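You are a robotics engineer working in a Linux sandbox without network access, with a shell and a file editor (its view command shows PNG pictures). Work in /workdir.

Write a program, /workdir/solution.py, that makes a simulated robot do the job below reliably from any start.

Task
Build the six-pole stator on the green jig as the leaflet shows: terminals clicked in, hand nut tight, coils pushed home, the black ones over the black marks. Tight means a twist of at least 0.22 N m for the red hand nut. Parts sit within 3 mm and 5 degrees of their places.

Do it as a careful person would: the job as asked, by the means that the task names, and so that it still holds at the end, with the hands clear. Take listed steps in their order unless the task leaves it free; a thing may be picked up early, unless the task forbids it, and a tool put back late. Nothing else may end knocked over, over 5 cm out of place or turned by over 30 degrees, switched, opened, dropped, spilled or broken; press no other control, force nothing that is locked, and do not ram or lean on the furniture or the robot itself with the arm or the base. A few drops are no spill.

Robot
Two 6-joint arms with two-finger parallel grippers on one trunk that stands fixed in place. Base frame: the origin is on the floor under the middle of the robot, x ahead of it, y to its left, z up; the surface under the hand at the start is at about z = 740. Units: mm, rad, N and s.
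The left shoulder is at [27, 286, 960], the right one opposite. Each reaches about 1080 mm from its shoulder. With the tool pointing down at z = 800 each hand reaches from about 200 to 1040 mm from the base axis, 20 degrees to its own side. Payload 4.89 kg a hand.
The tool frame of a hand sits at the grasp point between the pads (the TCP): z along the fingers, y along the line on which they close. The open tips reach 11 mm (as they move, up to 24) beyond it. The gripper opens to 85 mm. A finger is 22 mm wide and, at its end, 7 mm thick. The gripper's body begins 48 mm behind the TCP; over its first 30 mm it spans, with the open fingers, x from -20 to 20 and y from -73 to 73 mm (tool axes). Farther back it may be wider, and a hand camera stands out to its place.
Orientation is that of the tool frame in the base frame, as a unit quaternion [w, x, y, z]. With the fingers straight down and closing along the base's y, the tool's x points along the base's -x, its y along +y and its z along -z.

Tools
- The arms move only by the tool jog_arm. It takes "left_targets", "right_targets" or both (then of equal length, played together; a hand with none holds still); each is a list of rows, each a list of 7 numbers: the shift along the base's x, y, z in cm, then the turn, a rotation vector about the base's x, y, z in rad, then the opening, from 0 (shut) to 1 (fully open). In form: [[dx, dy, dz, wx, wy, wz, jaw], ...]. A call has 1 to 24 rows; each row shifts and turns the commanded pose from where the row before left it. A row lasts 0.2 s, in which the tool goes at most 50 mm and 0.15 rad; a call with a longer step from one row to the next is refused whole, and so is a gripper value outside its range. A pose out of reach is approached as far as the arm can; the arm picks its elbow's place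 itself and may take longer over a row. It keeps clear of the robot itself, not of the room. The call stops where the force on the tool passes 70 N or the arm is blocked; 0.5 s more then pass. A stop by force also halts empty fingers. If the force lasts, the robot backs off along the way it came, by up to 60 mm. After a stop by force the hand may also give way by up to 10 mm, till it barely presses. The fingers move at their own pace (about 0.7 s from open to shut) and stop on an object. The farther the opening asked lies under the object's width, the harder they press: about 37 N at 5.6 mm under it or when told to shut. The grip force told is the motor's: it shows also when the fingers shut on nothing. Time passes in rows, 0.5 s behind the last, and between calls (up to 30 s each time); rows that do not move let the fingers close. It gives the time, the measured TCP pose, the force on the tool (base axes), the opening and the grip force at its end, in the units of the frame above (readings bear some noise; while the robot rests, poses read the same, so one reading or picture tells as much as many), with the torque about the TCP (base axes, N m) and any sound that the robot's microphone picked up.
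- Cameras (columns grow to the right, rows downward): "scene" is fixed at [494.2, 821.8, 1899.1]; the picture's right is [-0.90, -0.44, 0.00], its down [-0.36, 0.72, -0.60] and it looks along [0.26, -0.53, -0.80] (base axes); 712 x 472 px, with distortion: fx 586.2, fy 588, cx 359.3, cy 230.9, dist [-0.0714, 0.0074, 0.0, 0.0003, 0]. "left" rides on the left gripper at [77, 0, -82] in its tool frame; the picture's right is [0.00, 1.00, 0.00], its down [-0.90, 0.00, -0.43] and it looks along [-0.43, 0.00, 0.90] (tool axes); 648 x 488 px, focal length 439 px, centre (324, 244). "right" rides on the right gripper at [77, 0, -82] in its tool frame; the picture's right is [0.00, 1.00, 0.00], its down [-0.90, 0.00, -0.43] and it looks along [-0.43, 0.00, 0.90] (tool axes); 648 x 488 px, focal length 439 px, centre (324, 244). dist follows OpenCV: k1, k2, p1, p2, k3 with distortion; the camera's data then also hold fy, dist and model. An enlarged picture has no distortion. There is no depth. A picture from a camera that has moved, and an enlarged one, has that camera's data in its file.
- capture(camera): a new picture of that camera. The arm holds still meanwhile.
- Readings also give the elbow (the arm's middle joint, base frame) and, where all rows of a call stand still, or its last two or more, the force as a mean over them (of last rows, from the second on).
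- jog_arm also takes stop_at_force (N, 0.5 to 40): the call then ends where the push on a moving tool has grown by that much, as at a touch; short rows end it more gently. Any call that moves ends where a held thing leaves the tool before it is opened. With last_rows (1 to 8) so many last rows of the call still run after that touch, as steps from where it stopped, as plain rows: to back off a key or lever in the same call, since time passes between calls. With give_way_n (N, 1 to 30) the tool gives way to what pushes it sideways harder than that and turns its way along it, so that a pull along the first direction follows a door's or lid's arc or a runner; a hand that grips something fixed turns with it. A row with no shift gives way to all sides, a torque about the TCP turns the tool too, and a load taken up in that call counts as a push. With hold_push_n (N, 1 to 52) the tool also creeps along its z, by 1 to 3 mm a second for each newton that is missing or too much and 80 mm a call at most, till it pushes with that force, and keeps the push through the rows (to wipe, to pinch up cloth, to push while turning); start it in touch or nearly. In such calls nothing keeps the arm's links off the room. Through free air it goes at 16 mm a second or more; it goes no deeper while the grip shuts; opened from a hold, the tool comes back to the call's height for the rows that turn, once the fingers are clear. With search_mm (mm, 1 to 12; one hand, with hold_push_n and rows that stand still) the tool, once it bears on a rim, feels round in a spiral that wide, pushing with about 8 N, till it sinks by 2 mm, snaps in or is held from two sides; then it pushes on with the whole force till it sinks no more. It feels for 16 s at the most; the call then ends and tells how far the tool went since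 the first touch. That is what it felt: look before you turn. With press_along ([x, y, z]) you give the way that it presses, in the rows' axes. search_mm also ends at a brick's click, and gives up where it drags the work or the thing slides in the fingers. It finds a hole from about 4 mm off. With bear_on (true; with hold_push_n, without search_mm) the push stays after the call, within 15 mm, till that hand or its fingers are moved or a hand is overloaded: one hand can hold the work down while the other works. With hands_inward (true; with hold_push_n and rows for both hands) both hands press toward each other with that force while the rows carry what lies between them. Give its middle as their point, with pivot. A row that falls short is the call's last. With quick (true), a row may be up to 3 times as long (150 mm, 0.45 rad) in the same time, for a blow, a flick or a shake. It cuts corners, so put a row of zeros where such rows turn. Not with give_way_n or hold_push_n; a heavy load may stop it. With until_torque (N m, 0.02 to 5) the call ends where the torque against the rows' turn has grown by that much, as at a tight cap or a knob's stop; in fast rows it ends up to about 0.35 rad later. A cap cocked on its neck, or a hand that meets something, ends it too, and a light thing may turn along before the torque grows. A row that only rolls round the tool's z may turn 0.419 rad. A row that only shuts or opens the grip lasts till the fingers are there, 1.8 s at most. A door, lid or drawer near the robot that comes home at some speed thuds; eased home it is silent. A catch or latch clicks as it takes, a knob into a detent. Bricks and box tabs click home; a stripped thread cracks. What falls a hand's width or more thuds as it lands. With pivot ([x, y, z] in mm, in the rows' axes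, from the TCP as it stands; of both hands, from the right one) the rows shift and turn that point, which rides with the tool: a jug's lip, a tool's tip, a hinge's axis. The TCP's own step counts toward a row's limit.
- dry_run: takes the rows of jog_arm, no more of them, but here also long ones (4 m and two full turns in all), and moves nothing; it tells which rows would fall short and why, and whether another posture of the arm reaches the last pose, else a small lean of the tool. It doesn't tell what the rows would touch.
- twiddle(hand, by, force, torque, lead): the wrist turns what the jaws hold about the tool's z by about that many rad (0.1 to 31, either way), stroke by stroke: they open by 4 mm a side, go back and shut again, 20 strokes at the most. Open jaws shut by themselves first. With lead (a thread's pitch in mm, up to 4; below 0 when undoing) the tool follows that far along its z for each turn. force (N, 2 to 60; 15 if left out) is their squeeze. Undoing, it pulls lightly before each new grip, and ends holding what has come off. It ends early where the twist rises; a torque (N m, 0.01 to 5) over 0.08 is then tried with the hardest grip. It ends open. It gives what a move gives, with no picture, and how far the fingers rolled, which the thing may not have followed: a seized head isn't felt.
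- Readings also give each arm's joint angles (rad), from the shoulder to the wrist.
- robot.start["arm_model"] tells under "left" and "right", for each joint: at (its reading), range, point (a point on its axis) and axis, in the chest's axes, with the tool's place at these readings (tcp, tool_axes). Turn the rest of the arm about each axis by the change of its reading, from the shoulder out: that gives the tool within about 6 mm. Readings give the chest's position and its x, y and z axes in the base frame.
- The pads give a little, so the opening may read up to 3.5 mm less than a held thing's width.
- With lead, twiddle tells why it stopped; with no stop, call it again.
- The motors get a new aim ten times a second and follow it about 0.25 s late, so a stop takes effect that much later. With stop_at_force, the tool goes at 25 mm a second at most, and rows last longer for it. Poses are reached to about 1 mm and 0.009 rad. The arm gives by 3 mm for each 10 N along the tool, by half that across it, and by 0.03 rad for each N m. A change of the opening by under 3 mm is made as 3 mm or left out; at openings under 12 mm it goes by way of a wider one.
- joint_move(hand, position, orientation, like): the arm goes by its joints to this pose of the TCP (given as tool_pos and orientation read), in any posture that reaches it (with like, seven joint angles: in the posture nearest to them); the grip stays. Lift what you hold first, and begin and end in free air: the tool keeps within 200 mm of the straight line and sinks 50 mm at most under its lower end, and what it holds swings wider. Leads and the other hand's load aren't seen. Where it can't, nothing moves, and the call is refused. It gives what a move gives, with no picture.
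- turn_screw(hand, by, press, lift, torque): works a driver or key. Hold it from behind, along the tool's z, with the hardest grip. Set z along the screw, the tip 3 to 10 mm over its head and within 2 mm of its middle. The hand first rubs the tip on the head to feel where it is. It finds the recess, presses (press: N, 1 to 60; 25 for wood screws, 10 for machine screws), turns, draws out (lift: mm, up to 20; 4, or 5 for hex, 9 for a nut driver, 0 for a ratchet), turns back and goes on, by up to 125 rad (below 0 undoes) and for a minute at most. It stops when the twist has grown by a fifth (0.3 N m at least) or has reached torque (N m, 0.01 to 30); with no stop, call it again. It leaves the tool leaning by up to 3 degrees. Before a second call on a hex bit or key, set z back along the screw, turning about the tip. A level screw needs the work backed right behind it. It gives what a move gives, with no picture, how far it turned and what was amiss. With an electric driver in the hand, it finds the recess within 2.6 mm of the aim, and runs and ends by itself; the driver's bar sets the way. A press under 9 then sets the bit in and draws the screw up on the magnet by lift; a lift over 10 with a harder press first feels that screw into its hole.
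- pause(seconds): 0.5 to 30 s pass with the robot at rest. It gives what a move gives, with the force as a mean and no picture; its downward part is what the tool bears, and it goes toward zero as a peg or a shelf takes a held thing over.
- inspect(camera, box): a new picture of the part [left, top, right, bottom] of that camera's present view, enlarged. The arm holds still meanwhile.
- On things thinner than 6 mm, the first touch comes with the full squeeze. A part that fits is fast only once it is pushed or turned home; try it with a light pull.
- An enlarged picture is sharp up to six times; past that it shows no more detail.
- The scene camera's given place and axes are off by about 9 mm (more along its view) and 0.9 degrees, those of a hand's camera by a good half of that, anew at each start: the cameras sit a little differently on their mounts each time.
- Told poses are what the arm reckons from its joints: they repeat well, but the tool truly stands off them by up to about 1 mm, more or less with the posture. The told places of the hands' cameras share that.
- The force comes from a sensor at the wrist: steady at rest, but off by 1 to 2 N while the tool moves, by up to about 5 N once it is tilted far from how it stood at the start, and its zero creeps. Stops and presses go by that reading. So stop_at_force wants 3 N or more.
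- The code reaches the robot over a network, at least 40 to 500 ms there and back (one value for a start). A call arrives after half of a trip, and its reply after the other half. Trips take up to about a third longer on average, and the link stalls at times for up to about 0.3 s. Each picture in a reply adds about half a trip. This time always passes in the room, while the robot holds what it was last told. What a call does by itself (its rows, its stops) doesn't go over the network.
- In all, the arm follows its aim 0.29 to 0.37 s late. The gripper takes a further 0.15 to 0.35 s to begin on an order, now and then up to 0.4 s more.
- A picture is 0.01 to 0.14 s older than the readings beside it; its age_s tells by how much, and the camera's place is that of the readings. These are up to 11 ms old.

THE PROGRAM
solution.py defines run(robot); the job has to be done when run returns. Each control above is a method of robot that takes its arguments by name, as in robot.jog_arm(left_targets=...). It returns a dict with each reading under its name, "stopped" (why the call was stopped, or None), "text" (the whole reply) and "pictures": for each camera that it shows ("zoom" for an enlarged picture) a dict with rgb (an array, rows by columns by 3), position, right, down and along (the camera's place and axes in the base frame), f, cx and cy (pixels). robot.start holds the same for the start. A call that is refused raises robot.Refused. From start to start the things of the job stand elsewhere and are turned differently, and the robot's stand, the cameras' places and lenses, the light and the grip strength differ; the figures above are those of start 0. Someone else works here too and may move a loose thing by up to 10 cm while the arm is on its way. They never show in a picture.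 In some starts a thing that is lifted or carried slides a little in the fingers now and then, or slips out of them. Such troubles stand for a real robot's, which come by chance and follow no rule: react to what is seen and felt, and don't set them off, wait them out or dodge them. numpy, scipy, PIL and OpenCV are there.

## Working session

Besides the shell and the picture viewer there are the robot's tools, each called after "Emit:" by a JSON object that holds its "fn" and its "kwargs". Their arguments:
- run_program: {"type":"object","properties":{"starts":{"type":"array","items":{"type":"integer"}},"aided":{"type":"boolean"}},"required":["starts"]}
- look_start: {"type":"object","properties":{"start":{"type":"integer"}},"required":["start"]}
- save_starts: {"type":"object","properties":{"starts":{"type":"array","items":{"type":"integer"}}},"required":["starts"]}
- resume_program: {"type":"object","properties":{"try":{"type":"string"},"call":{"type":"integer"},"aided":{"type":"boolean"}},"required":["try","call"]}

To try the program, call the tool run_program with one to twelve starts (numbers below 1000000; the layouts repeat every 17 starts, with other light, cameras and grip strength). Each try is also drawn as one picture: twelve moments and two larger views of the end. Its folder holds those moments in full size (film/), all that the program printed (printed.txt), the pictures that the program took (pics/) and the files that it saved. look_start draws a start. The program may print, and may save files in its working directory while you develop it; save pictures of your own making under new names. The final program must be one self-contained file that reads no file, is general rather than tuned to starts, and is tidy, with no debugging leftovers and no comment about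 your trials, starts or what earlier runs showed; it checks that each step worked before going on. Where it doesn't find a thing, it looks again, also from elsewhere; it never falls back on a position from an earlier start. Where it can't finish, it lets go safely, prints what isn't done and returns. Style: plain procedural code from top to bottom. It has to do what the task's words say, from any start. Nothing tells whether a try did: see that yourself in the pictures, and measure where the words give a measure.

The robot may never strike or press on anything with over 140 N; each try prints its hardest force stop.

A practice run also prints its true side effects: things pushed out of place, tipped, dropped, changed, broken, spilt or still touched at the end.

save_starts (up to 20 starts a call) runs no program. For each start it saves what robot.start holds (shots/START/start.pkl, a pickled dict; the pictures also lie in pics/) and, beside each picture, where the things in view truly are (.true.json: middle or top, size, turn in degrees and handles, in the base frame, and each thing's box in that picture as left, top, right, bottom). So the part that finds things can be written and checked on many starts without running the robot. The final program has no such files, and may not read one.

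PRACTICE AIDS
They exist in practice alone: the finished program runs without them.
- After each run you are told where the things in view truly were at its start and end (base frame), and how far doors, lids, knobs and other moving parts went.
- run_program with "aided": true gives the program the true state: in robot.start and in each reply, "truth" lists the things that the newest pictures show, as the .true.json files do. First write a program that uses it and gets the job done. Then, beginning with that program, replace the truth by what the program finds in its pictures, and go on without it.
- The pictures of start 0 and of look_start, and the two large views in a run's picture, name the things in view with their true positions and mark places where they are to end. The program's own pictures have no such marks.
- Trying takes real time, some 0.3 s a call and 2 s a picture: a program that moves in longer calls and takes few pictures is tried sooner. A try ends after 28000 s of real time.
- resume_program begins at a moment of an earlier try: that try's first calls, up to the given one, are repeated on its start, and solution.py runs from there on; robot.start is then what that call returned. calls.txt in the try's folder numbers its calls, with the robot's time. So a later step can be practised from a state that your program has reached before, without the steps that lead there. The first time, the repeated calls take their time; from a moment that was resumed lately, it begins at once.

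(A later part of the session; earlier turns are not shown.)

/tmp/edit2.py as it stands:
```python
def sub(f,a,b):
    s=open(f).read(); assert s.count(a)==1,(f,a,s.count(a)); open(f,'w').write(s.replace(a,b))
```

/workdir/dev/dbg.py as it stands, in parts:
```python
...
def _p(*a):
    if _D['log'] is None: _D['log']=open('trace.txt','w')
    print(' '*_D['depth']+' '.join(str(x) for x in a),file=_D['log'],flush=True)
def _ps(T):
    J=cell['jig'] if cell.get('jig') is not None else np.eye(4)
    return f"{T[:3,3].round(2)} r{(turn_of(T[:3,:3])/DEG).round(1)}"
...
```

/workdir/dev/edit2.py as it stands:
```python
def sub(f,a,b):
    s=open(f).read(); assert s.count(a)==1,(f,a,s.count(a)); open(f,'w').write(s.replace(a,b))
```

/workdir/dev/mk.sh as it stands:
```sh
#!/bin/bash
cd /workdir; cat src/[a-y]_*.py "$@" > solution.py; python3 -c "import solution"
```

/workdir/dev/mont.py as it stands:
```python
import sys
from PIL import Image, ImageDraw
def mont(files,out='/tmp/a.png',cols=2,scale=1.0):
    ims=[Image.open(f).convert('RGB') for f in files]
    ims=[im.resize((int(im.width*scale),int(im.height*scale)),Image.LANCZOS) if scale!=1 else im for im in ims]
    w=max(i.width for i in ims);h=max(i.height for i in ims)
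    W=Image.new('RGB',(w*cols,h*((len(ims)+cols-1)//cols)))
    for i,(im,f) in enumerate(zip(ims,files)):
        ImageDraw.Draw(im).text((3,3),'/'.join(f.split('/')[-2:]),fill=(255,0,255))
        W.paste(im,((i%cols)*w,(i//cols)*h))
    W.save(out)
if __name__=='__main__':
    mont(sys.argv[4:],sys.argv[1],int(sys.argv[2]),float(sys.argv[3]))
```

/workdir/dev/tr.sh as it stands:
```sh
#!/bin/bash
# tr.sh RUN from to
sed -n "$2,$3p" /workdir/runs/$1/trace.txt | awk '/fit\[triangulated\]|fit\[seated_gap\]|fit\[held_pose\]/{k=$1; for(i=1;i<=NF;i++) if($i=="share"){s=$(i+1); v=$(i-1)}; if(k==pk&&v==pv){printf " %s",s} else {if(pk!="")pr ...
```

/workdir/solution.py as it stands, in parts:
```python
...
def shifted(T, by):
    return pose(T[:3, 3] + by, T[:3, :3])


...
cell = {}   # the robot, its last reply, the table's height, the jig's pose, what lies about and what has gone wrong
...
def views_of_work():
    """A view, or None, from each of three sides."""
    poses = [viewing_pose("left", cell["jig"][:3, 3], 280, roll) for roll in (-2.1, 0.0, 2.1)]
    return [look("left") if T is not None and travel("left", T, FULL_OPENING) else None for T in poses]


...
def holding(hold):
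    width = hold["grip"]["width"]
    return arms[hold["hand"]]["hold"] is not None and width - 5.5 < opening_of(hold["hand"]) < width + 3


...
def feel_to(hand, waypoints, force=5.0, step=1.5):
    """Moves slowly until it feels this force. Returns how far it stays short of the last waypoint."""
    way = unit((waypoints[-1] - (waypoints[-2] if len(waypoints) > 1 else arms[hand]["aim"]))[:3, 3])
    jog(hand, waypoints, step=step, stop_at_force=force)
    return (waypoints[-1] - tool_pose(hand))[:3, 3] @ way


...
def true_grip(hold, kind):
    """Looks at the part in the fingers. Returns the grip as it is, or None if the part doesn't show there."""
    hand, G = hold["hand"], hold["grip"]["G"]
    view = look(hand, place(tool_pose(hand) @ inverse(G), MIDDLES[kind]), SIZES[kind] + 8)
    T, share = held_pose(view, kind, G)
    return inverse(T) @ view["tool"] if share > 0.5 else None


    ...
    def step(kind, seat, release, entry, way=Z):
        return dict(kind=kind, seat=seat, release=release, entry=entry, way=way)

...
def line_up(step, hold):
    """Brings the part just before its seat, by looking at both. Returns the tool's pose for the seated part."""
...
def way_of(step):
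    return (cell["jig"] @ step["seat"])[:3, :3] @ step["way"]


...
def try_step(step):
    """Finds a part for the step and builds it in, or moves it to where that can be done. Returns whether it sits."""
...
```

```bash
cd /workdir && for r in 015_start12 016_start12 017_start12 017_start9; do echo == $r; grep -n "stop_at_force': 26\|stop_at_force': 30\|< seated_gap\|snap\|click\|do_step <step terminal\|do_step <step collar" runs/$r/trace.txt | awk '/do_step <step terminal/{f=1} /do_step <step collar/{f=0} f' | cut -c1-250; done
```

```text
== 015_start12
== 016_start12
323:> do_step <step terminal [18. 11. 15.]> t=497.5 call=222
450:  #283 jog_arm left {'stop_at_force': 26.0} pos[780.2, 80.6, 830.6] F[-2.5, -0.2, 14.1] M[-0.02, -0.07, 0.01] open 9.0 g21.9 stop=None 
460:  < seated_gap (0.57, 0.01) cpu0
462:   #288 jog_arm left {'stop_at_force': 30.0} pos[781.2, 79.9, 837.4] F[-5.9, 2.6, 25.4] M[-0.02, 0.1, 0.01] open 0.0 g12.2 stop=None heard: snap
470:  < seated_gap (-0.03, 0.00) cpu0
473:> do_step <step terminal [-18.  11.  15.]> t=702.6 call=291
530:  #327 jog_arm left {'stop_at_force': 26.0} pos[779.2, 116.6, 832.2] F[-5.1, 1.6, 18.1] M[0.0, -0.03, 0.0] open 9.0 g21.7 stop=None 
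540:  < seated_gap (1.21, 0.00) cpu0
542:   #332 jog_arm left {'stop_at_force': 30.0} pos[781.0, 117.0, 837.6] F[-0.8, 0.3, 3.6] M[-0.01, 0.01, 0.0] open 0.0 g11.6 stop=stopped in row 21 (left hand): the force on the tool changed by as much as was asked; the commanded pose now lies on t
550:  < seated_gap (-0.14, 0.01) cpu0
553:> do_step <step terminal [ -0. -21.  15.]> t=801.5 call=335
== 017_start12
488:> do_step <step terminal [18. 11. 15.]> t=862.7 call=335
535:  #374 jog_arm right {'stop_at_force': 26.0} pos[779.7, 82.9, 831.0] F[-2.5, -1.9, 14.5] M[-0.15, -0.05, 0.02] open 9.0 g21.9 stop=None 
545:  < seated_gap (1.91, 0.01) cpu0
547:   #380 jog_arm left {'stop_at_force': 30.0} pos[781.4, 80.2, 837.3] F[-4.0, 0.8, 24.6] M[-0.02, 0.05, 0.02] open 0.0 g12.3 stop=None heard: snap
555:  < seated_gap (-0.20, 0.01) cpu0
558:> do_step <step terminal [-18.  11.  15.]> t=979.1 call=383
621:  #418 jog_arm left {'stop_at_force': 26.0} pos[780.2, 117.5, 829.9] F[-1.0, 1.2, 13.0] M[0.0, -0.11, 0.01] open 9.0 g22.1 stop=None 
631:  < seated_gap (1.94, 0.01) cpu0
633:   #423 jog_arm left {'stop_at_force': 30.0} pos[781.5, 117.7, 837.7] F[-1.2, 0.4, 3.6] M[-0.08, 0.0, 0.0] open 0.0 g12.2 stop=stopped in row 21 (left hand): the force on the tool changed by as much as was asked; the commanded pose now lies on th
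641:  < seated_gap (-0.15, 0.01) cpu0
644:> do_step <step terminal [ -0. -21.  15.]> t=1076.1 call=426
695:  #462 jog_arm left {'stop_at_force': 26.0} pos[747.1, 98.9, 829.4] F[-0.9, -0.7, 13.3] M[0.02, -0.11, 0.01] open 9.0 g22.1 stop=None 
705:  < seated_gap (1.45, 0.01) cpu0
707:   #467 jog_arm left {'stop_at_force': 30.0} pos[749.0, 98.7, 837.5] F[-7.3, 2.7, 25.9] M[0.02, 0.12, 0.01] open 0.0 g11.9 stop=None heard: snap
715:  < seated_gap (0.67, 0.01) cpu0
== 017_start9
328:> do_step <step terminal [18. 11. 15.]> t=529.6 call=221
376:  < seated_gap None cpu0
383:  < seated_gap None cpu0
390:  < seated_gap None cpu0
397:  < seated_gap None cpu0
509:  #314 jog_arm left {'stop_at_force': 26.0} pos[628.4, 131.4, 831.4] F[-2.9, 0.6, 16.6] M[0.09, 0.07, 0.01] open 8.8 g41.3 stop=None heard: snap
519:  < seated_gap (0.04, 0.01) cpu0
522:> do_step <step terminal [-18.  11.  15.]> t=802.6 call=317
619:  #357 jog_arm left {'stop_at_force': 26.0} pos[641.6, 174.6, 826.3] F[2.3, 1.1, 10.0] M[0.1, 0.19, -0.08] open 8.8 g40.5 stop=None 
629:  < seated_gap None cpu0
636:  < seated_gap None cpu0
643:  < seated_gap None cpu0
650:  < seated_gap None cpu0
657:  < seated_gap None cpu0
785:  #425 jog_arm left {'stop_at_force': 26.0} pos[629.0, 167.2, 830.9] F[-0.8, 2.2, 16.8] M[-0.05, -0.03, 0.01] open 8.8 g40.5 stop=None heard: snap
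795:  < seated_gap (0.25, 0.01) cpu0
798:> do_step <step terminal [ -0. -21.  15.]> t=1086.2 call=428
```

```bash
cd /workdir && cat runs/017_start11/printed.txt | tail -5; ls runs/017_start11/film; ls runs/017_start11/pics | wc -l; ls start0/pics; ls shots | head -30
```

```text
The stator is built.
00_0s.png
01_45s.png
02_96s.png
03_168s.png
04_246s.png
05_386s.png
06_560s.png
07_866s.png
08_1019s.png
09_1257s.png
10_1553s.png
11_1749s.png
494
000_left.json
000_left.png
000_right.json
000_right.png
000_scene.json
000_scene.png
0
1
10
11
12
13
14
15
16
2
3
4
5
6
7
8
9
```

```bash
cd /workdir && awk 'NR>=262 && NR<=320' runs/017_start11/trace.txt | cut -c1-200; grep -n "plate" runs/017_start11/calls.txt | head -3; ls runs/017_start11/pics | sed -n 150,200p | tr '\n' ' '
```

```text
  fit[triangulated] plate v86 share 0.86 moved [-0.04  0.02  0.09] [ 0.1 -0.2  0. ]
  fit[triangulated] plate v86 share 0.62 moved [-0.06  0.03  0.1 ] [ 0.2 -0.2  0.2]
  fit[triangulated] plate v86 share 0.61 moved [-0.08  0.03  0.12] [ 0.2 -0.1 -1.5]
 < examine <plate [ 753.8 -160.8  758. ] up[-0. -0.  1.] s1.00 rise0.56> cpu4
 > best_move t=480.0 call=205
 < best_move (<left w55.0 o68.0 c0.6 tilt0 tool[ 754. -161.  776.] G[ 0.   0.  21.2]>, <left w55.0 o68.0 c1.0 tilt0 tool[719. 199. 816.] G[ 0.   0.  21.2]>) cpu1
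 > pick_up <plate [ 753.8 -160.8  758. ] up[-0. -0.  1.] s1.00 rise0.56> <left w55.0 o68.0 c0.6 tilt0 tool[ 754. -161.  776.] G[ 0.   0.  21.2]> t=480.0 call=205
  #209 jog_arm left {'stop_at_force': 5.0} pos[754.4, -160.3, 776.6] F[0.8, 0.8, -0.8] M[-0.11, 0.09, 0.0] open 68.5 g0.1 stop=None 
  #210 jog_arm left {} pos[754.6, -160.4, 776.9] F[1.0, 0.7, -0.4] M[-0.11, 0.11, -0.01] open 55.2 g25.0 stop=None 
  #211 jog_arm left {'stop_at_force': 15.0} pos[754.1, -159.8, 806.5] F[0.6, 0.3, -1.2] M[-0.05, 0.06, -0.03] open 55.2 g24.7 stop=None 
 < pick_up True cpu0
 ! dropping plate [10. 50. 99.]
 #213 jog_arm left {} pos[729.9, 248.8, 899.3] F[0.0, 0.6, -0.4] M[-0.1, -0.02, -0.01] open 63.2 g0.1 stop=None 
 #214 jog_arm left {} pos[729.9, 248.9, 899.3] F[0.4, 0.4, -0.8] M[-0.07, 0.04, -0.01] open 0.0 g20.3 stop=None 
 > search plate [728.99 248.52 879.4 ] t=510.3 call=214
  > stray_on_work plate t=510.3 call=214
   strays 88 [array([  7.,  95., -31.]), array([  7.,  95., -31.]), array([ 14.,  97., -29.])]
   > examine <plate [726.4 294.2 750.2] up[-0.24 -0.02  0.97] s0.00 rise0.00> t=525.4 call=220
    fit[triangulated] plate v93 share 0.74 moved [0.01 0.04 0.  ] [-0.2 -0.9  0.2]
    fit[triangulated] plate v93 share 0.74 moved [0.01 0.04 0.  ] [-0.2 -0.9  0.2]
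    fit[triangulated] plate v93 share 0.74 moved [0.01 0.04 0.  ] [-0.2 -0.9  0.2]
   < examine <plate [726.1 294.  750.9] up[0.1  0.24 0.97] s1.00 rise-0.41> cpu3
  < stray_on_work <plate [726.1 294.  750.9] up[0.1  0.24 0.97] s1.00 rise-0.41> cpu44
 < search <plate [726.1 294.  750.9] up[0.1  0.24 0.97] s1.00 rise-0.41> cpu44
 > best_move t=565.0 call=225
 < best_move (<left w55.0 o68.0 c1.3 tilt15 tool[726. 299. 769.] G[ 0.   0.  21.2]>, <left w55.0 o68.0 c1.0 tilt0 tool[719. 199. 816.] G[ 0.   0.  21.2]>) cpu0
 ! plan <plate [726.1 294.  750.9] up[0.1  0.24 0.97] s1.00 rise-0.41> rel [  7.  95. -30.] build pl/0225.pkl
 > pick_up <plate [726.1 294.  750.9] up[0.1  0.24 0.97] s1.00 rise-0.41> <left w55.0 o68.0 c1.3 tilt15 tool[726. 299. 769.] G[ 0.   0.  21.2]> t=565.0 call=225
  #228 jog_arm left {'stop_at_force': 5.0} pos[726.5, 299.3, 768.3] F[-0.8, 0.7, -0.8] M[-0.14, -0.17, 0.04] open 68.0 g0.0 stop=None 
  #229 jog_arm left {} pos[726.5, 299.3, 768.3] F[-0.5, 0.8, -0.5] M[-0.16, -0.13, 0.03] open 55.2 g24.7 stop=None 
  #230 jog_arm left {'stop_at_force': 15.0} pos[726.7, 299.8, 798.3] F[-0.4, 0.4, -1.9] M[-0.14, -0.11, 0.01] open 55.2 g25.0 stop=None 
 < pick_up True cpu0
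 > slide_in <step plate [ 0.  0. 14.]> <left w55.0 o68.0 c1.0 tilt0 tool[719. 199. 816.] G[ 0.   0.  21.2]> t=579.2 call=230
  > line_up <step plate [ 0.  0. 14.]> <left w55.0 o68.0 c1.0 tilt0 tool[719. 199. 816.] G[ 0.   0.  21.2]> t=579.2 call=230
   > true_grip <left w55.0 o68.0 c1.0 tilt0 tool[719. 199. 816.] G[ 0.   0.  21.2]> plate t=583.5 call=231
    fit[held_pose] plate v95 share 0.92 moved [-0.44 -0.01  0.61] [-1.6  0.5  0. ]
    fit[held_pose] plate v95 share 0.92 moved [-0.44 -0.01  0.61] [-1.6  0.5  0. ]
    held v95 plate 0.92 slid [ 0.5  0.4 -0.6] [ 1.6 -0.4 -0. ]
   < true_grip [ 0.55  0.26 20.59] r[  89.4 -154.9   -1.9] cpu0
   #233 jog_arm left {'stop_at_force': 6.0} pos[720.4, 199.2, 824.7] F[0.4, 0.5, -0.6] M[-0.08, 0.04, -0.01] open 55.2 g24.5 stop=None 
   fit[held_pose] plate v96 share 0.94 moved [-0.06  0.02  0.08] [-0.   0.1 -0. ]
   fit[held_pose] plate v96 share 0.94 moved [-0.06  0.02  0.08] [-0.   0.1 -0. ]
   held v96 plate 0.94 slid [ 0.   0.  -0.1] [0.1 0.1 0. ]
   fit[seat_in] jig v96 share 0.95 moved [-0.2   0.11 -0.26] [-0. -0.  0.]
  < line_up [719.31 198.57 815.04] r[ 46.5 173.6   2.6] cpu0
  #235 jog_arm left {'stop_at_force': 6.0} pos[720.2, 199.0, 815.8] F[0.3, 1.1, 1.0] M[-0.2, 0.06, -0.02] open 55.2 g24.9 stop=stopped in row 12 (left hand): the force on the tool changed by as much a
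 < slide_in True cpu0
 #236 jog_arm left {} pos[720.2, 199.0, 815.8] F[0.1, 1.2, 0.0] M[-0.18, 0.01, -0.02] open 68.5 g0.1 stop=None 
 > finish <step plate [ 0.  0. 14.]> left True t=594.6 call=237
  > seated_gap left <step plate [ 0.  0. 14.]> t=594.6 call=237
   fit[seat_in] jig v97 share 0.94 moved [-0.22  0.11  0.05] [-0.1 -0.   0. ]
   fit[seated_gap] plate v97 share 0.92 moved [-0.05  0.07  0.77] [ 0. -0.  0.]
   fit[seated_gap] plate v97 share 0.92 moved [ 0.3  -0.14 -0.64] [0.1 0.  0. ]
   fit[seated_gap] plate v97 share 0.93 moved [-0.38  0.27  0.66] [-0.  -0.2  0. ]
   fit[seated_gap] plate v97 share 0.92 moved [ 0.29 -0.13 -2.12] [0.1 0.1 0. ]
  < seated_gap (0.66, 0.00) cpu0
 < finish True cpu0
< do_step True cpu50
> do_step <step terminal [18. 11. 15.]> t=594.6 call=238
202_zoom.png 206_zoom.json 206_zoom.png 209_left.json 209_left.png 211_left.json 211_left.png 213_left.json 213_left.png 215_left.json 215_left.png 216_zoom.json 216_zoom.png 218_zoom.json 218_zoom.png 221_zoom.json 221_zoom.png 229_zoom.json 229_zoom.png 232_left.json 232_left.png 234_left.json 234_left.png 236_left.json 236_left.png 239_right.json 239_right.png 240_zoom.json 240_zoom.png 242_zoom.json 242_zoom.png 246_zoom.json 246_zoom.png 255_left.json 255_left.png 257_left.json 257_left.png 259_left.json 259_left.png 262_left.json 262_left.png 263_zoom.json 263_zoom.png 265_zoom.json 265_zoom.png 267_zoom.json 267_zoom.png 272_zoom.json 272_zoom.png 274_zoom.json 274_zoom.png 
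```

```bash
cd /workdir && P=runs/017_start11/pics; ls $P | sed -n 140,152p | tr '\n' ' '; python3 dev/mont.py /tmp/m.png 2 1 $P/200_zoom.png $P/202_zoom.png $P/216_zoom.png $P/218_zoom.png $P/221_zoom.png $P/229_zoom.png
```

```text
189_left.png 190_zoom.json 190_zoom.png 192_zoom.json 192_zoom.png 194_zoom.json 194_zoom.png 200_zoom.json 200_zoom.png 202_zoom.json 202_zoom.png 206_zoom.json 206_zoom.png 
```

View /tmp/m.png

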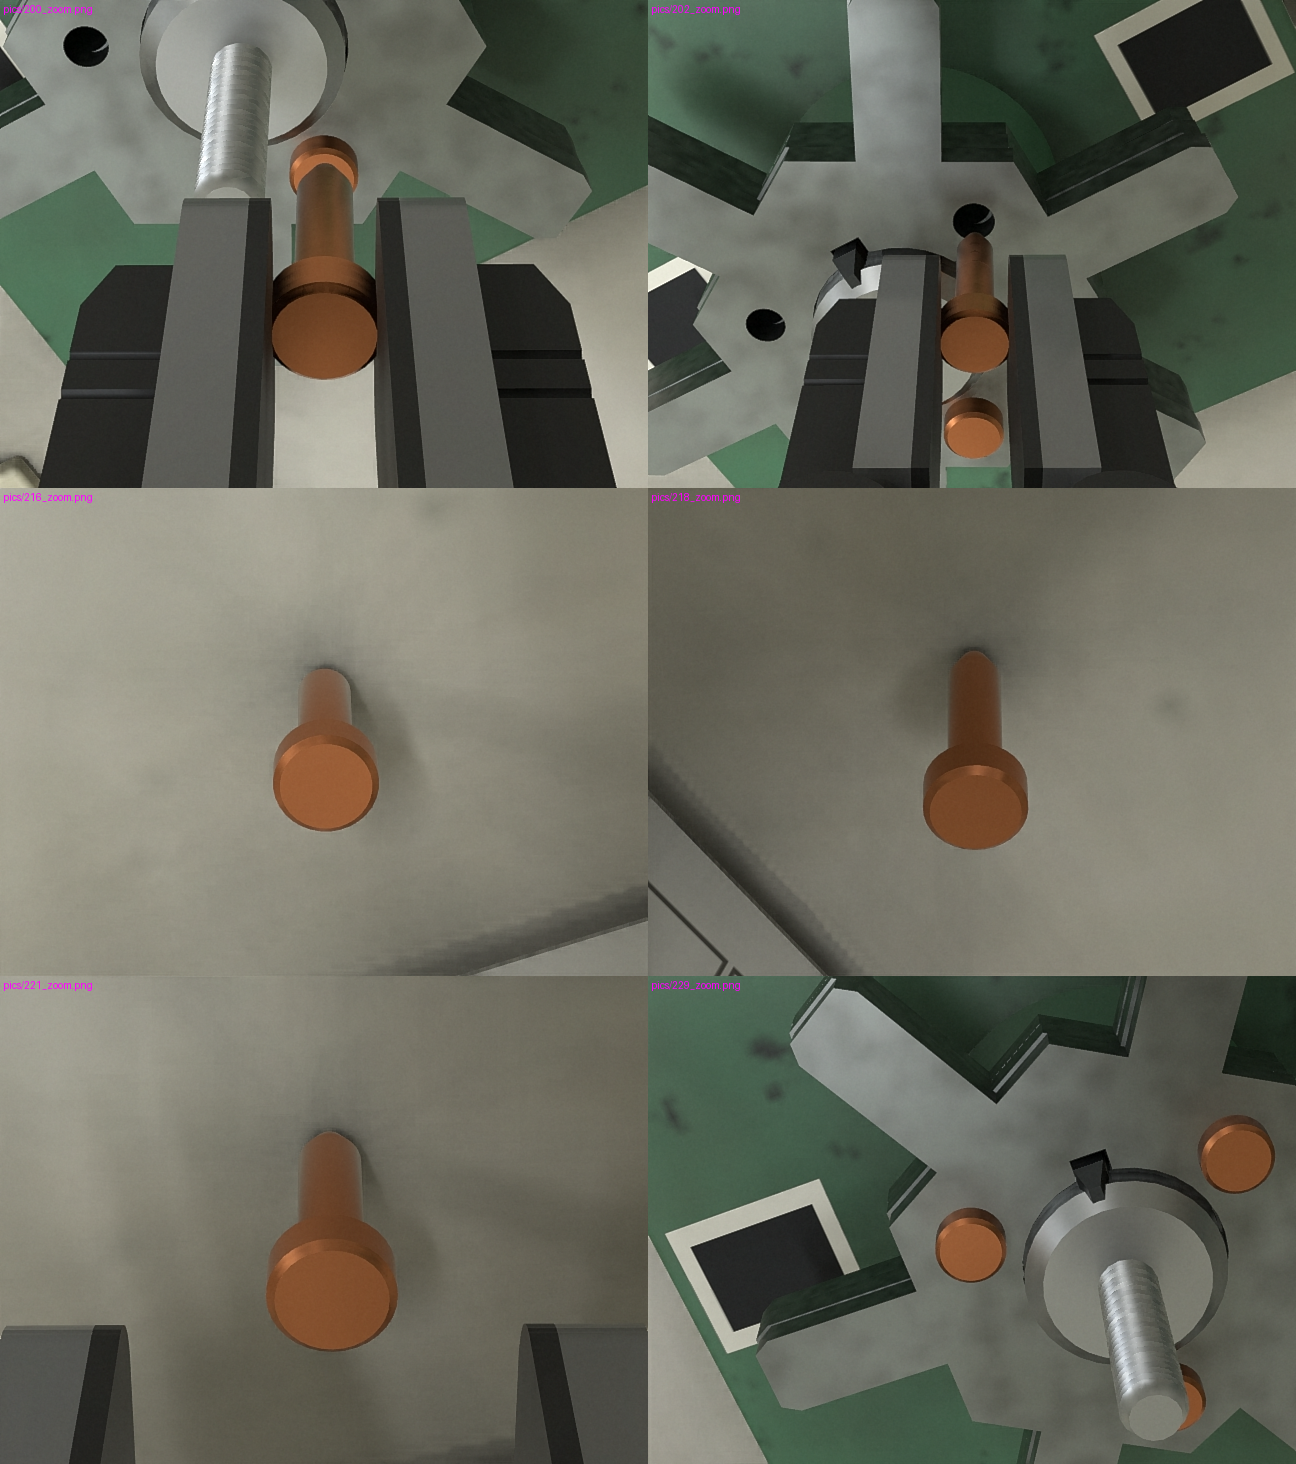

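```bash
cd /workdir && P=runs/017_start11/pics; python3 dev/mont.py /tmp/m.png 2 1 $P/240_zoom.png $P/242_zoom.png $P/263_zoom.png $P/265_zoom.png $P/272_zoom.png $P/274_zoom.png
```

```text
(no output)
```

View /tmp/m.png

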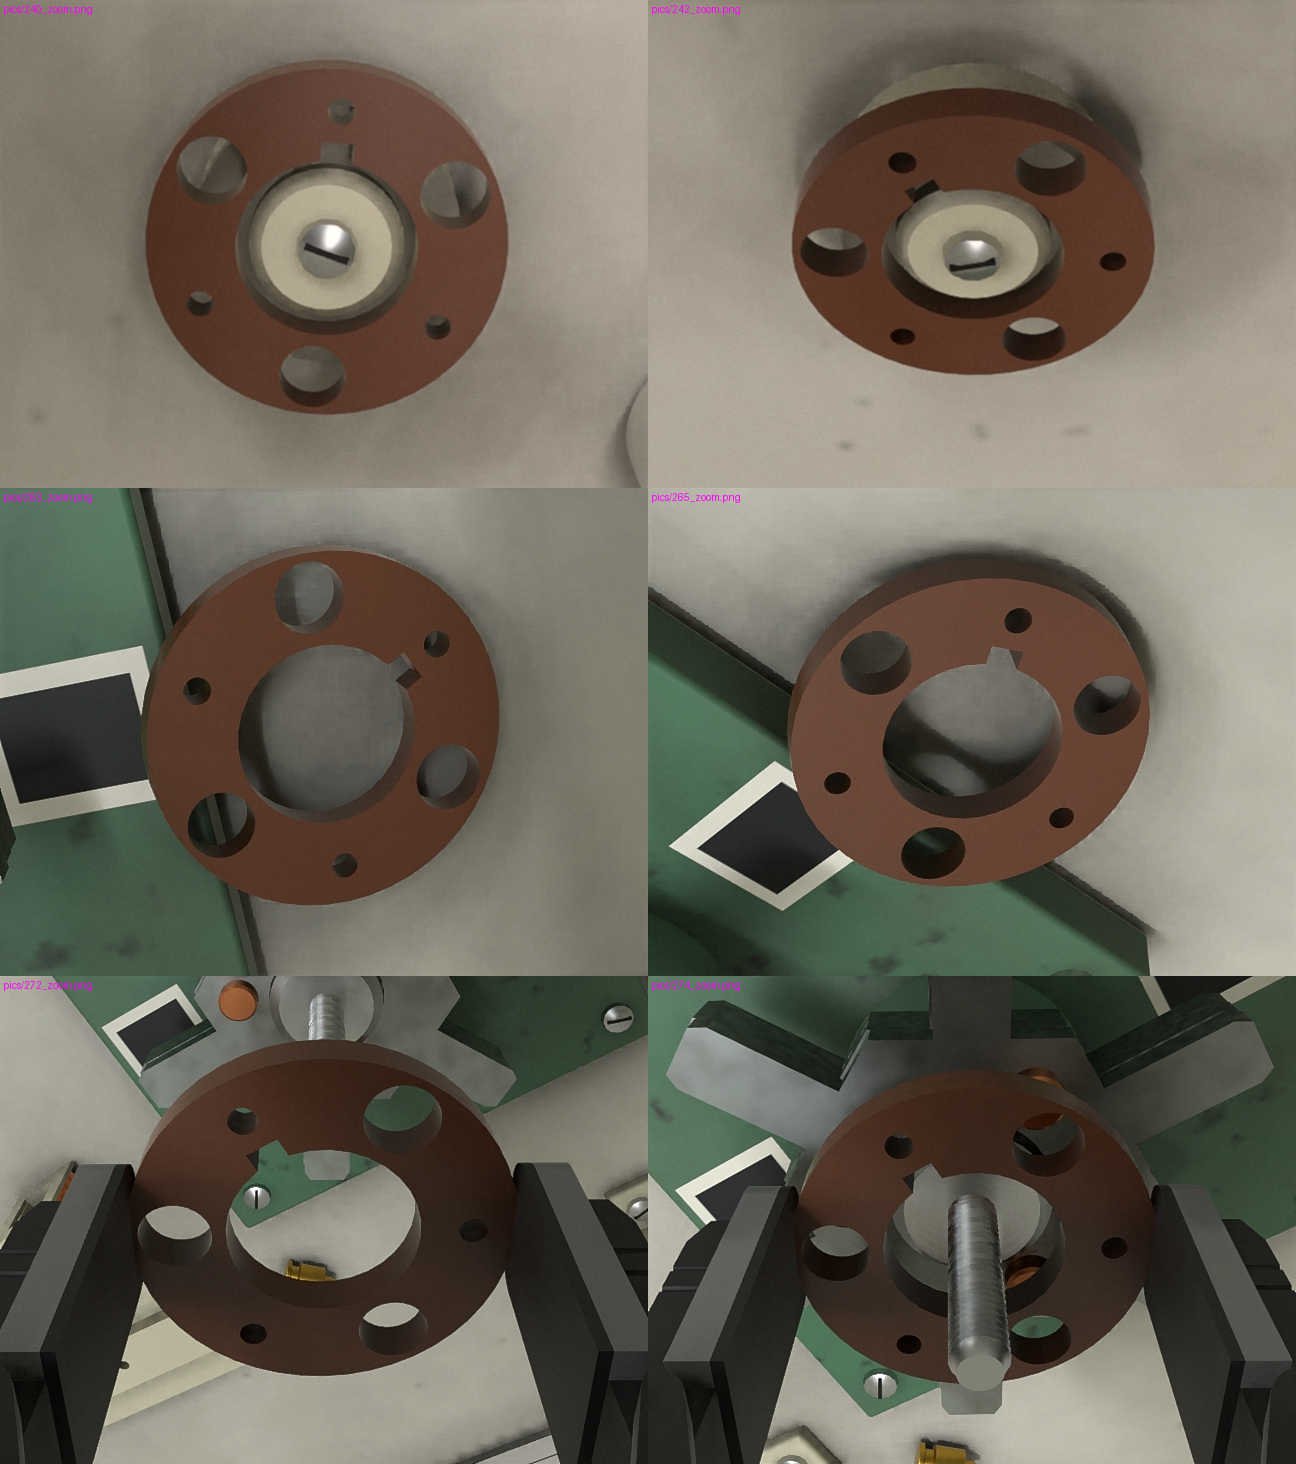

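```bash
cd /workdir && python3 - <<'E'
import json,glob
f=sorted(glob.glob('shots/0/**/*.true.json',recursive=True))[0]
print(f); d=json.load(open(f)); print(json.dumps(d)[:1500])
E
dev/tr.sh 017_start7 1 2000 240 | grep -n "do_step\|stop_at_force': 8.0" | head -40
```

```text
shots/0/pics/000_left.true.json
{"time_s": 0.0, "things": [{"name": "lamination pack", "centre": [790.0, 285.0, 756.0], "size": [106.0, 96.0, 5.0], "yaw": -78.0, "tilt": 0, "foot_top_z": [754.0, 759.0], "box": [382, 302, 471, 373]}, {"name": "lamination pack", "centre": [820.0, 430.0, 756.0], "size": [106.0, 96.0, 5.0], "yaw": -110.0, "tilt": 0, "foot_top_z": [754.0, 759.0], "box": [533, 321, 582, 373]}, {"name": "lamination pack", "centre": [940.0, 345.0, 756.0], "size": [106.0, 96.0, 5.0], "yaw": -82.0, "tilt": 0, "foot_top_z": [754.0, 759.0], "box": [420, 398, 499, 454]}, {"name": "copper rivet", "centre": [923.0, 127.0, 752.0], "size": [9.0, 9.0, 24.0], "yaw": 12.0, "tilt": 0, "foot_top_z": [740.0, 764.0], "box": [295, 409, 302, 426]}, {"name": "copper rivet", "centre": [985.0, 36.0, 752.0], "size": [9.0, 9.0, 24.0], "yaw": 134.0, "tilt": 0, "foot_top_z": [740.0, 764.0], "box": [232, 441, 239, 458]}, {"name": "copper rivet", "centre": [732.0, 189.0, 752.0], "size": [9.0, 9.0, 24.0], "yaw": 177.0, "tilt": 0, "foot_top_z": [740.0, 764.0], "box": [344, 290, 352, 306]}, {"name": "copper coil", "centre": [795.0, -59.0, 754.0], "size": [20.0, 27.0, 29.0], "yaw": -180.0, "tilt": 0, "foot_top_z": [740.0, 769.0], "box": [127, 329, 157, 351]}, {"name": "copper coil", "centre": [715.0, 68.0, 754.0], "size": [20.0, 27.0, 29.0], "yaw": 167.0, "tilt": 0, "foot_top_z": [740.0, 769.0], "box": [226, 270, 256, 302]}, {"name": "black coil", "centre": [718.0, -260.0, 754.0], "size": [20.0, 27.0, 29.0], "yaw": -88.0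, "tilt"
29:> do_step <step pack [0. 0. 0.]> t=106.3 call=51
54:< do_step True cpu6
55:> do_step <step pack [0. 0. 5.]> t=189.8 call=76
98:< do_step True cpu73
99:> do_step <step pack [0. 0. 9.]> t=324.9 call=119
124:< do_step True cpu5
125:> do_step <step rivet [ 0. 21. -6.]> t=382.9 call=144
156:< do_step True cpu4
157:> do_step <step rivet [-18. -11.  -6.]> t=450.3 call=173
183:< do_step True cpu4
184:> do_step <step rivet [ 18. -11.  -6.]> t=506.7 call=198
209:< do_step True cpu5
210:> do_step <step plate [ 0.  0. 14.]> t=562.8 call=222
252:< do_step True cpu15
253:> do_step <step terminal [18. 11. 15.]> t=671.8 call=263
308:< do_step True cpu8
309:> do_step <step terminal [-18.  11.  15.]> t=803.7 call=318
347:< do_step True cpu5
348:> do_step <step terminal [ -0. -21.  15.]> t=895.3 call=356
407:< do_step True cpu11
408:> do_step <step collar [ 0.  0. 20.]> t=1026.2 call=412
451:< do_step True cpu22
452:> do_step <step nut [ 0.  0. 40.]> t=1145.1 call=456
487:< do_step True cpu5
488:> do_step <step black coil [38.  0.  7.]> t=1370.9 call=484
516:< do_step True cpu4
517:> do_step <step black coil [-38.   0.   7.]> t=1446.9 call=513
1135:< do_step False cpu65
```

```bash
cd /workdir && sed -n 1,400p runs/017_start7/trace.txt > /dev/null; grep -n "stop_at_force': 8.0" runs/017_start7/trace.txt | cut -c1-170 | head -20; grep -n "do_step <step black" runs/017_start7/trace.txt; grep -n "twiddle" runs/017_start7/trace.txt | cut -c1-420; sed -n 1,5p runs/017_start7/calls.txt | cut -c1-200; grep -n "twiddle" runs/017_start7/calls.txt | cut -c1-100
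```

```text
57:  #73 jog_arm left {'stop_at_force': 8.0} pos[819.4, 200.4, 798.7] F[-0.1, 0.1, -0.7] M[-0.03, -0.01, 0.01] open 64.8 g27.9 stop=None 
120:  #116 jog_arm left {'stop_at_force': 8.0} pos[819.7, 200.1, 806.2] F[0.0, 0.1, -0.7] M[0.0, 0.01, 0.01] open 64.4 g28.7 stop=None 
161:  #141 jog_arm left {'stop_at_force': 8.0} pos[819.7, 199.4, 809.0] F[0.0, 0.1, -0.4] M[-0.01, 0.01, 0.01] open 64.8 g28.8 stop=None 
201:  #165 jog_arm left {'stop_at_force': 8.0} pos[840.7, 200.0, 825.7] F[0.5, 0.4, 0.8] M[-0.06, 0.0, 0.01] open 9.2 g28.5 stop=None 
252:  #195 jog_arm left {'stop_at_force': 8.0} pos[809.7, 218.4, 826.0] F[-0.2, 0.3, 0.3] M[-0.05, -0.01, 0.0] open 9.2 g28.7 stop=None 
292:  #219 jog_arm left {'stop_at_force': 8.0} pos[805.3, 178.4, 824.9] F[-0.8, 0.0, 1.1] M[-0.05, -0.07, -0.01] open 9.2 g28.8 stop=None 
749:  #452 jog_arm left {'stop_at_force': 8.0} pos[819.9, 200.4, 843.8] F[0.1, 0.0, -0.2] M[-0.01, 0.01, -0.01] open 30.8 g28.7 stop=None 
750:  #453 jog_arm left {'stop_at_force': 8.0} pos[820.0, 200.5, 840.7] F[-0.6, 0.0, 0.1] M[-0.01, -0.06, -0.01] open 30.8 g28.7 stop=None 
845:  #505 jog_arm left {'stop_at_force': 8.0} pos[819.3, 149.8, 804.6] F[-3.3, -1.5, 0.8] M[0.04, -0.06, -0.03] open 26.8 g28.7 stop=None 
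918:  #553 jog_arm left {'stop_at_force': 8.0} pos[820.5, 258.2, 807.0] F[2.6, 1.5, -0.5] M[-0.07, -0.17, 0.02] open 26.8 g28.7 stop=stopped in row 12 (left hand): the fo
937:  #559 jog_arm left {'stop_at_force': 8.0} pos[820.8, 258.3, 806.5] F[2.6, 1.8, -0.8] M[0.04, -0.18, 0.0] open 26.8 g28.4 stop=stopped in row 13 (left hand): the forc
950:  #565 jog_arm left {'stop_at_force': 8.0} pos[820.6, 257.7, 806.9] F[-0.4, 1.1, -0.8] M[0.0, -0.08, -0.01] open 26.8 g28.5 stop=stopped in row 13 (left hand): the fo
994:  #586 jog_arm left {'stop_at_force': 8.0} pos[820.8, 258.5, 812.1] F[1.7, 2.2, -1.1] M[-0.07, -0.19, 0.0] open 26.8 g28.7 stop=stopped in row 12 (left hand): the for
1012:  #594 jog_arm left {'stop_at_force': 8.0} pos[820.8, 258.1, 813.2] F[1.3, 2.0, -0.4] M[-0.06, -0.19, 0.0] open 26.8 g28.8 stop=stopped in row 12 (left hand): the fo
1025:  #600 jog_arm left {'stop_at_force': 8.0} pos[820.8, 258.1, 812.3] F[-0.9, 1.7, -0.5] M[-0.02, -0.1, -0.03] open 26.8 g29.3 stop=stopped in row 14 (left hand): the 
1063:  #621 jog_arm left {'stop_at_force': 8.0} pos[820.7, 264.4, 812.2] F[2.2, 3.1, -1.9] M[-0.2, -0.24, 0.07] open 26.8 g28.5 stop=stopped in row 13 (left hand): the fo
1076:  #627 jog_arm left {'stop_at_force': 8.0} pos[820.7, 264.1, 812.2] F[-0.1, 3.0, -1.5] M[-0.28, -0.09, 0.01] open 26.8 g28.7 stop=stopped in row 13 (left hand): the 
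1094:  #635 jog_arm left {'stop_at_force': 8.0} pos[820.9, 264.3, 811.7] F[-0.3, 2.9, -0.9] M[-0.21, -0.1, 0.03] open 26.8 g28.8 stop=stopped in row 13 (left hand): the f
1132:  #656 jog_arm left {'stop_at_force': 8.0} pos[820.7, 258.2, 807.2] F[1.6, 1.7, -0.9] M[-0.03, -0.25, 0.02] open 26.8 g28.8 stop=stopped in row 12 (left hand): the f
1150:  #664 jog_arm left {'stop_at_force': 8.0} pos[820.9, 257.8, 807.0] F[-1.0, 1.6, -0.8] M[-0.07, -0.15, -0.01] open 26.8 g28.9 stop=stopped in row 12 (left hand): the
817:> do_step <step black coil [38.  0.  7.]> t=1370.9 call=484
861:> do_step <step black coil [-38.   0.   7.]> t=1446.9 call=513
794:   #478 twiddle left {'hand': 'left', 'by': 31, 'lead': 1.25, 'torque': 0.3} pos[819.8, 199.7, 856.8] F[-0.3, 0.2, -0.3] M[-0.02, -0.03, -0.01] open 48.4 g0.1 stop=None fingers rolled: 17.977 | strokes: 7
795:   #479 twiddle left {'hand': 'left', 'by': 31, 'lead': 1.25, 'torque': 0.3} pos[820.1, 200.0, 854.3] F[-0.3, 0.2, 0.2] M[-0.03, -0.04, -0.02] open 48.4 g0.0 stop=None fingers rolled: 15.708 | strokes: 6
796:   #480 twiddle left {'hand': 'left', 'by': 31, 'lead': 1.25, 'torque': 0.3} pos[819.8, 199.8, 853.8] F[-0.4, 0.2, 0.0] M[-0.03, -0.05, 0.0] open 48.4 g0.1 stop=the twist at the wrist rose to the torque asked for fingers rolled: 4.433 | strokes: 4 | stopped: the twist at the wrist rose to the torque asked for
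1 3.4 s jog_arm
2 6.2 s jog_arm
3 6.5 s capture
4 11.1 s jog_arm
5 16.2 s jog_arm
478:478 1263.5 s twiddle
479:479 1330.0 s twiddle
480:480 1366.9 s twiddle
```

```bash
cd /workdir && cat > dev/x_jam.py <<'E'

def slide_in(step, hold):
    hand, way = hold["hand"], way_of(step)
    seated = line_up(step, hold)
    _p('seated',_ps(seated))
    short = feel_to(hand, [shifted(seated, way * (step["entry"] + 1.0)), shifted(seated, way * step["release"])], 8.0, 1.2)
    _p('short',short)
    for f in (14,20,28,36):
        if short>1.5 and holding(hold):
            short = feel_to(hand, [shifted(seated, way * (step["release"]-6))], f, 1.2)-6
            _p('short',f,short)
            true_grip(hold,step['kind'])
    return short<1.5
_ds=do_step
def do_step(step):
    cell.update(record=views_of_work(), failed=[])
    done=try_step(step)
    if done: cell["built"].append(dict(kind=step["kind"], T=cell["jig"] @ step["seat"], step=step))
    return done
E
cat > dev/res.sh <<'E'
#!/bin/bash
# res.sh RUN STEP [UNTIL] [extra.py...]: solution.py that resumes before that step; prints the call number
cd /workdir; python3 - "$@" <<'P'
import sys,pickle,base64
b=open(f'runs/{sys.argv[1]}/st/{int(sys.argv[2]):02d}.pkl','rb').read()
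open('/tmp/res.py','w').write(f"\nimport base64\nRESUME=base64.b64decode('{base64.b64encode(b).decode()}')\nUNTIL={sys.argv[3] if len(sys.argv)>3 else 99}\n")
print('call',pickle.loads(b)['calls'])
P
dev/mk.sh dev/dbg.py /tmp/res.py "${@:4}"
E
dev/res.sh 017_start7 13 14 dev/x_jam.py; sed -n 510,516p runs/017_start7/calls.txt
```

```text
call 513
510 1443.3 s jog_arm
511 1445.0 s jog_arm
512 1446.9 s jog_arm
513 1447.1 s inspect
514 1453.2 s jog_arm
515 1454.8 s jog_arm
516 1455.0 s capture
```

Emit:
{"fn": "resume_program", "kwargs": {"try": "017_start7", "call": 513, "aided": true}}

```text
start 7: the program ran to its end; ended at 1516 s after 28 calls; force stops 0; side effects: none; picture: runs/018_start7/film.png
truly, at the start (base frame, mm): lamination pack middle [790.0, 385.0, 756.0], turned -78.0 degrees; lamination pack middle [820.0, 530.0, 756.0], turned -110.0 degrees; lamination pack middle [940.0, 445.0, 756.0], turned -82.0 degrees; copper rivet middle [871.0, 336.0, 752.0], turned -57.0 degrees; copper rivet middle [710.0, 184.0, 752.0], turned -105.0 degrees; copper rivet middle [940.0, 45.0, 757.0], turned 33.0 degrees; copper coil middle [967.0, -263.0, 754.0], turned 29.0 degrees; copper coil middle [694.0, 297.0, 754.0], turned 25.0 degrees; black coil middle [972.0, 193.0, 754.0], turned -164.0 degrees; copper coil middle [861.0, 23.0, 754.0], turned -167.0 degrees; copper coil middle [699.0, 60.0, 754.0], turned 89.0 degrees; black coil middle [898.0, -78.0, 754.0], turned -122.0 degrees; terminal plate middle [855.0, -160.0, 757.0], turned -75.0 degrees; clamp collar middle [660.0, -84.0, 750.0], turned 117.0 degrees; brass terminal middle [818.0, 42.0, 744.0], turned -131.0 degrees; brass terminal middle [910.0, 333.0, 744.0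], turned -26.0 degrees
truly, at the end (base frame, mm): lamination pack middle [820.0, 200.0, 787.0], turned -90.0 degrees; lamination pack middle [820.0, 199.0, 782.0], turned -92.0 degrees; lamination pack middle [820.0, 199.0, 791.0], turned -90.0 degrees; copper rivet middle [841.0, 199.0, 786.0], turned -55.0 degrees; copper rivet middle [810.0, 218.0, 786.0], turned -146.0 degrees; copper coil middle [967.0, -263.0, 754.0], turned 29.0 degrees; copper coil middle [694.0, 297.0, 754.0], turned 25.0 degrees; black coil middle [819.0, 161.0, 786.0], turned -91.0 degrees; copper coil middle [832.0, 93.0, 755.0], turned -178.0 degrees; copper coil middle [699.0, 60.0, 754.0], turned 89.0 degrees; black coil middle [610.0, -10.0, 755.0], turned -150.0 degrees; terminal plate middle [820.0, 199.0, 797.0], turned -90.0 degrees; clamp collar middle [820.0, 201.0, 810.0], turned 70.0 degrees; brass terminal middle [831.0, 218.0, 804.0], turned -153.0 degrees; brass terminal middle [798.0, 199.0, 804.0], turned 135.0 degrees; brass terminal middle [831.0, 181.0, 804.0], turned 138.0 degrees
Not done: black coil
```

```bash
cd /workdir && grep -v "fit\[" runs/018_start7/trace.txt | cut -c1-230
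```

```text
fixture JIG [819.07 200.75 780.25] r[  0.    0.  -89.9]
fixture LEAFLET [1031.8   231.2   740.04] r[-0.  -0.  -2.3]
fixture RACK [923.28  50.64 739.71] r[-0.  -0.   0.2]
fixture RACK [978.66 286.15 740.  ] r[ 0.  -0.  -0.1]
fixture PEDESTAL [818.98 530.68 740.25] r[0. 0. 0.]
fixture PEDESTAL [938.46 445.77 740.25] r[0. 0. 0.]
fixture PEDESTAL [ 854.73 -159.29  740.25] r[0. 0. 0.]
#516 pause right {'seconds': 0.5} pos[431.2, -481.7, 1010.2] F[1.8, -0.9, -1.4] M[0.11, 0.27, 0.03] open 18.7 g0.0 stop=None 
> examine <black coil [897.1 -76.9 754.8] up[ 0. -0.  1.] s0.85 rise0.00> t=1465.9 call=523
< examine <black coil [897.6 -77.4 754.8] up[-0. -0.  1.] s1.00 rise0.20> cpu3
> best_move t=1481.4 call=529
< best_move None cpu0
> best_handover t=1481.4 call=529
< best_handover None cpu0
> best_shift t=1481.4 call=529
 > best_move t=1481.4 call=529
 < best_move (<right w26.9 o39.9 c0.8 tilt0 tool[898. -77. 775.] G[ 0.   0.  19.9]>, <right w26.9 o39.9 c0.0 tilt0 tool[609.  -9. 775.] G[ 0.   0.  19.9]>) cpu0
< best_shift (<right w26.9 o39.9 c0.8 tilt0 tool[898. -77. 775.] G[ 0.   0.  19.9]>, <right w26.9 o39.9 c0.0 tilt0 tool[609.  -9. 775.] G[ 0.   0.  19.9]>) cpu0
> pick_up <black coil [897.6 -77.4 754.8] up[-0. -0.  1.] s1.00 rise0.20> <right w26.9 o39.9 c0.8 tilt0 tool[898. -77. 775.] G[ 0.   0.  19.9]> t=1481.4 call=529
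 #532 jog_arm right {'stop_at_force': 5.0} pos[898.1, -76.8, 774.2] F[0.9, -1.4, -1.0] M[0.2, 0.14, 0.04] open 40.0 g0.0 stop=None 
 #533 jog_arm right {} pos[898.1, -76.7, 774.3] F[1.4, -0.9, -0.7] M[0.13, 0.21, 0.04] open 26.8 g29.4 stop=None 
 #534 jog_arm right {'stop_at_force': 15.0} pos[898.3, -76.6, 804.1] F[1.5, -0.8, -1.1] M[0.11, 0.22, 0.02] open 26.8 g29.1 stop=None 
< pick_up True cpu0
> set_down black coil <right w26.9 o39.9 c0.0 tilt0 tool[609.  -9. 775.] G[ 0.   0.  19.9]> t=1497.7 call=534
 > true_grip <right w26.9 o39.9 c0.0 tilt0 tool[609.  -9. 775.] G[ 0.   0.  19.9]> black coil t=1501.8 call=535
  held v7 black coil 0.93 slid [ 0.9 -0.1 -0.1] [0.1 0.1 0.1]
 < true_grip [ 0.88  0.07 19.74] r[ -0.1 179.9   0.2] cpu0
 #537 jog_arm right {'stop_at_force': 4.0} pos[610.3, -9.6, 774.5] F[1.1, -0.7, -0.4] M[0.09, 0.16, 0.05] open 26.8 g29.2 stop=stopped in row 17 (right hand): the force on the tool changed by as much as was asked; the commanded po
 #538 jog_arm right {} pos[610.3, -9.6, 774.5] F[0.9, -0.3, -0.8] M[0.04, 0.14, 0.04] open 39.6 g0.2 stop=None 
< set_down None cpu0
```

```bash
cd /workdir && python3 - <<'E'
exec(open('/workdir/dev/edit2.py').read())
sub('dev/x_jam.py','    done=try_step(step)\n','    done=try_step(step) or try_step(step)\n')
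E
dev/res.sh 017_start7 13 14 dev/x_jam.py
```

```text
call 513
```

Emit:
{"fn": "resume_program", "kwargs": {"try": "017_start7", "call": 513, "aided": true}}

```text
start 7: the program ran to its end; ended at 1599 s after 62 calls; force stops 0; side effects: none; picture: runs/019_start7/film.png
truly, at the start (base frame, mm): lamination pack middle [790.0, 385.0, 756.0], turned -78.0 degrees; lamination pack middle [820.0, 530.0, 756.0], turned -110.0 degrees; lamination pack middle [940.0, 445.0, 756.0], turned -82.0 degrees; copper rivet middle [871.0, 336.0, 752.0], turned -57.0 degrees; copper rivet middle [710.0, 184.0, 752.0], turned -105.0 degrees; copper rivet middle [940.0, 45.0, 757.0], turned 33.0 degrees; copper coil middle [967.0, -263.0, 754.0], turned 29.0 degrees; copper coil middle [694.0, 297.0, 754.0], turned 25.0 degrees; black coil middle [972.0, 193.0, 754.0], turned -164.0 degrees; copper coil middle [861.0, 23.0, 754.0], turned -167.0 degrees; copper coil middle [699.0, 60.0, 754.0], turned 89.0 degrees; black coil middle [898.0, -78.0, 754.0], turned -122.0 degrees; terminal plate middle [855.0, -160.0, 757.0], turned -75.0 degrees; clamp collar middle [660.0, -84.0, 750.0], turned 117.0 degrees; brass terminal middle [818.0, 42.0, 744.0], turned -131.0 degrees; brass terminal middle [910.0, 333.0, 744.0], turned -26.0 degrees
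truly, at the end (base frame, mm): lamination pack middle [820.0, 200.0, 787.0], turned -91.0 degrees; lamination pack middle [820.0, 199.0, 782.0], turned -92.0 degrees; lamination pack middle [820.0, 199.0, 791.0], turned -91.0 degrees; copper rivet middle [810.0, 218.0, 786.0], turned -147.0 degrees; copper coil middle [967.0, -263.0, 754.0], turned 29.0 degrees; copper coil middle [694.0, 297.0, 754.0], turned 25.0 degrees; copper coil middle [832.0, 93.0, 755.0], turned -178.0 degrees; copper coil middle [699.0, 60.0, 754.0], turned 89.0 degrees; black coil middle [821.0, 238.0, 787.0], turned 89.0 degrees; terminal plate middle [820.0, 199.0, 797.0], turned -90.0 degrees; clamp collar middle [820.0, 201.0, 810.0], turned 70.0 degrees; brass terminal middle [831.0, 218.0, 804.0], turned -153.0 degrees; brass terminal middle [798.0, 199.0, 804.0], turned 134.0 degrees; red hand nut middle [820.0, 200.0, 830.0], turned -25.0 degrees
The stator is built.
```

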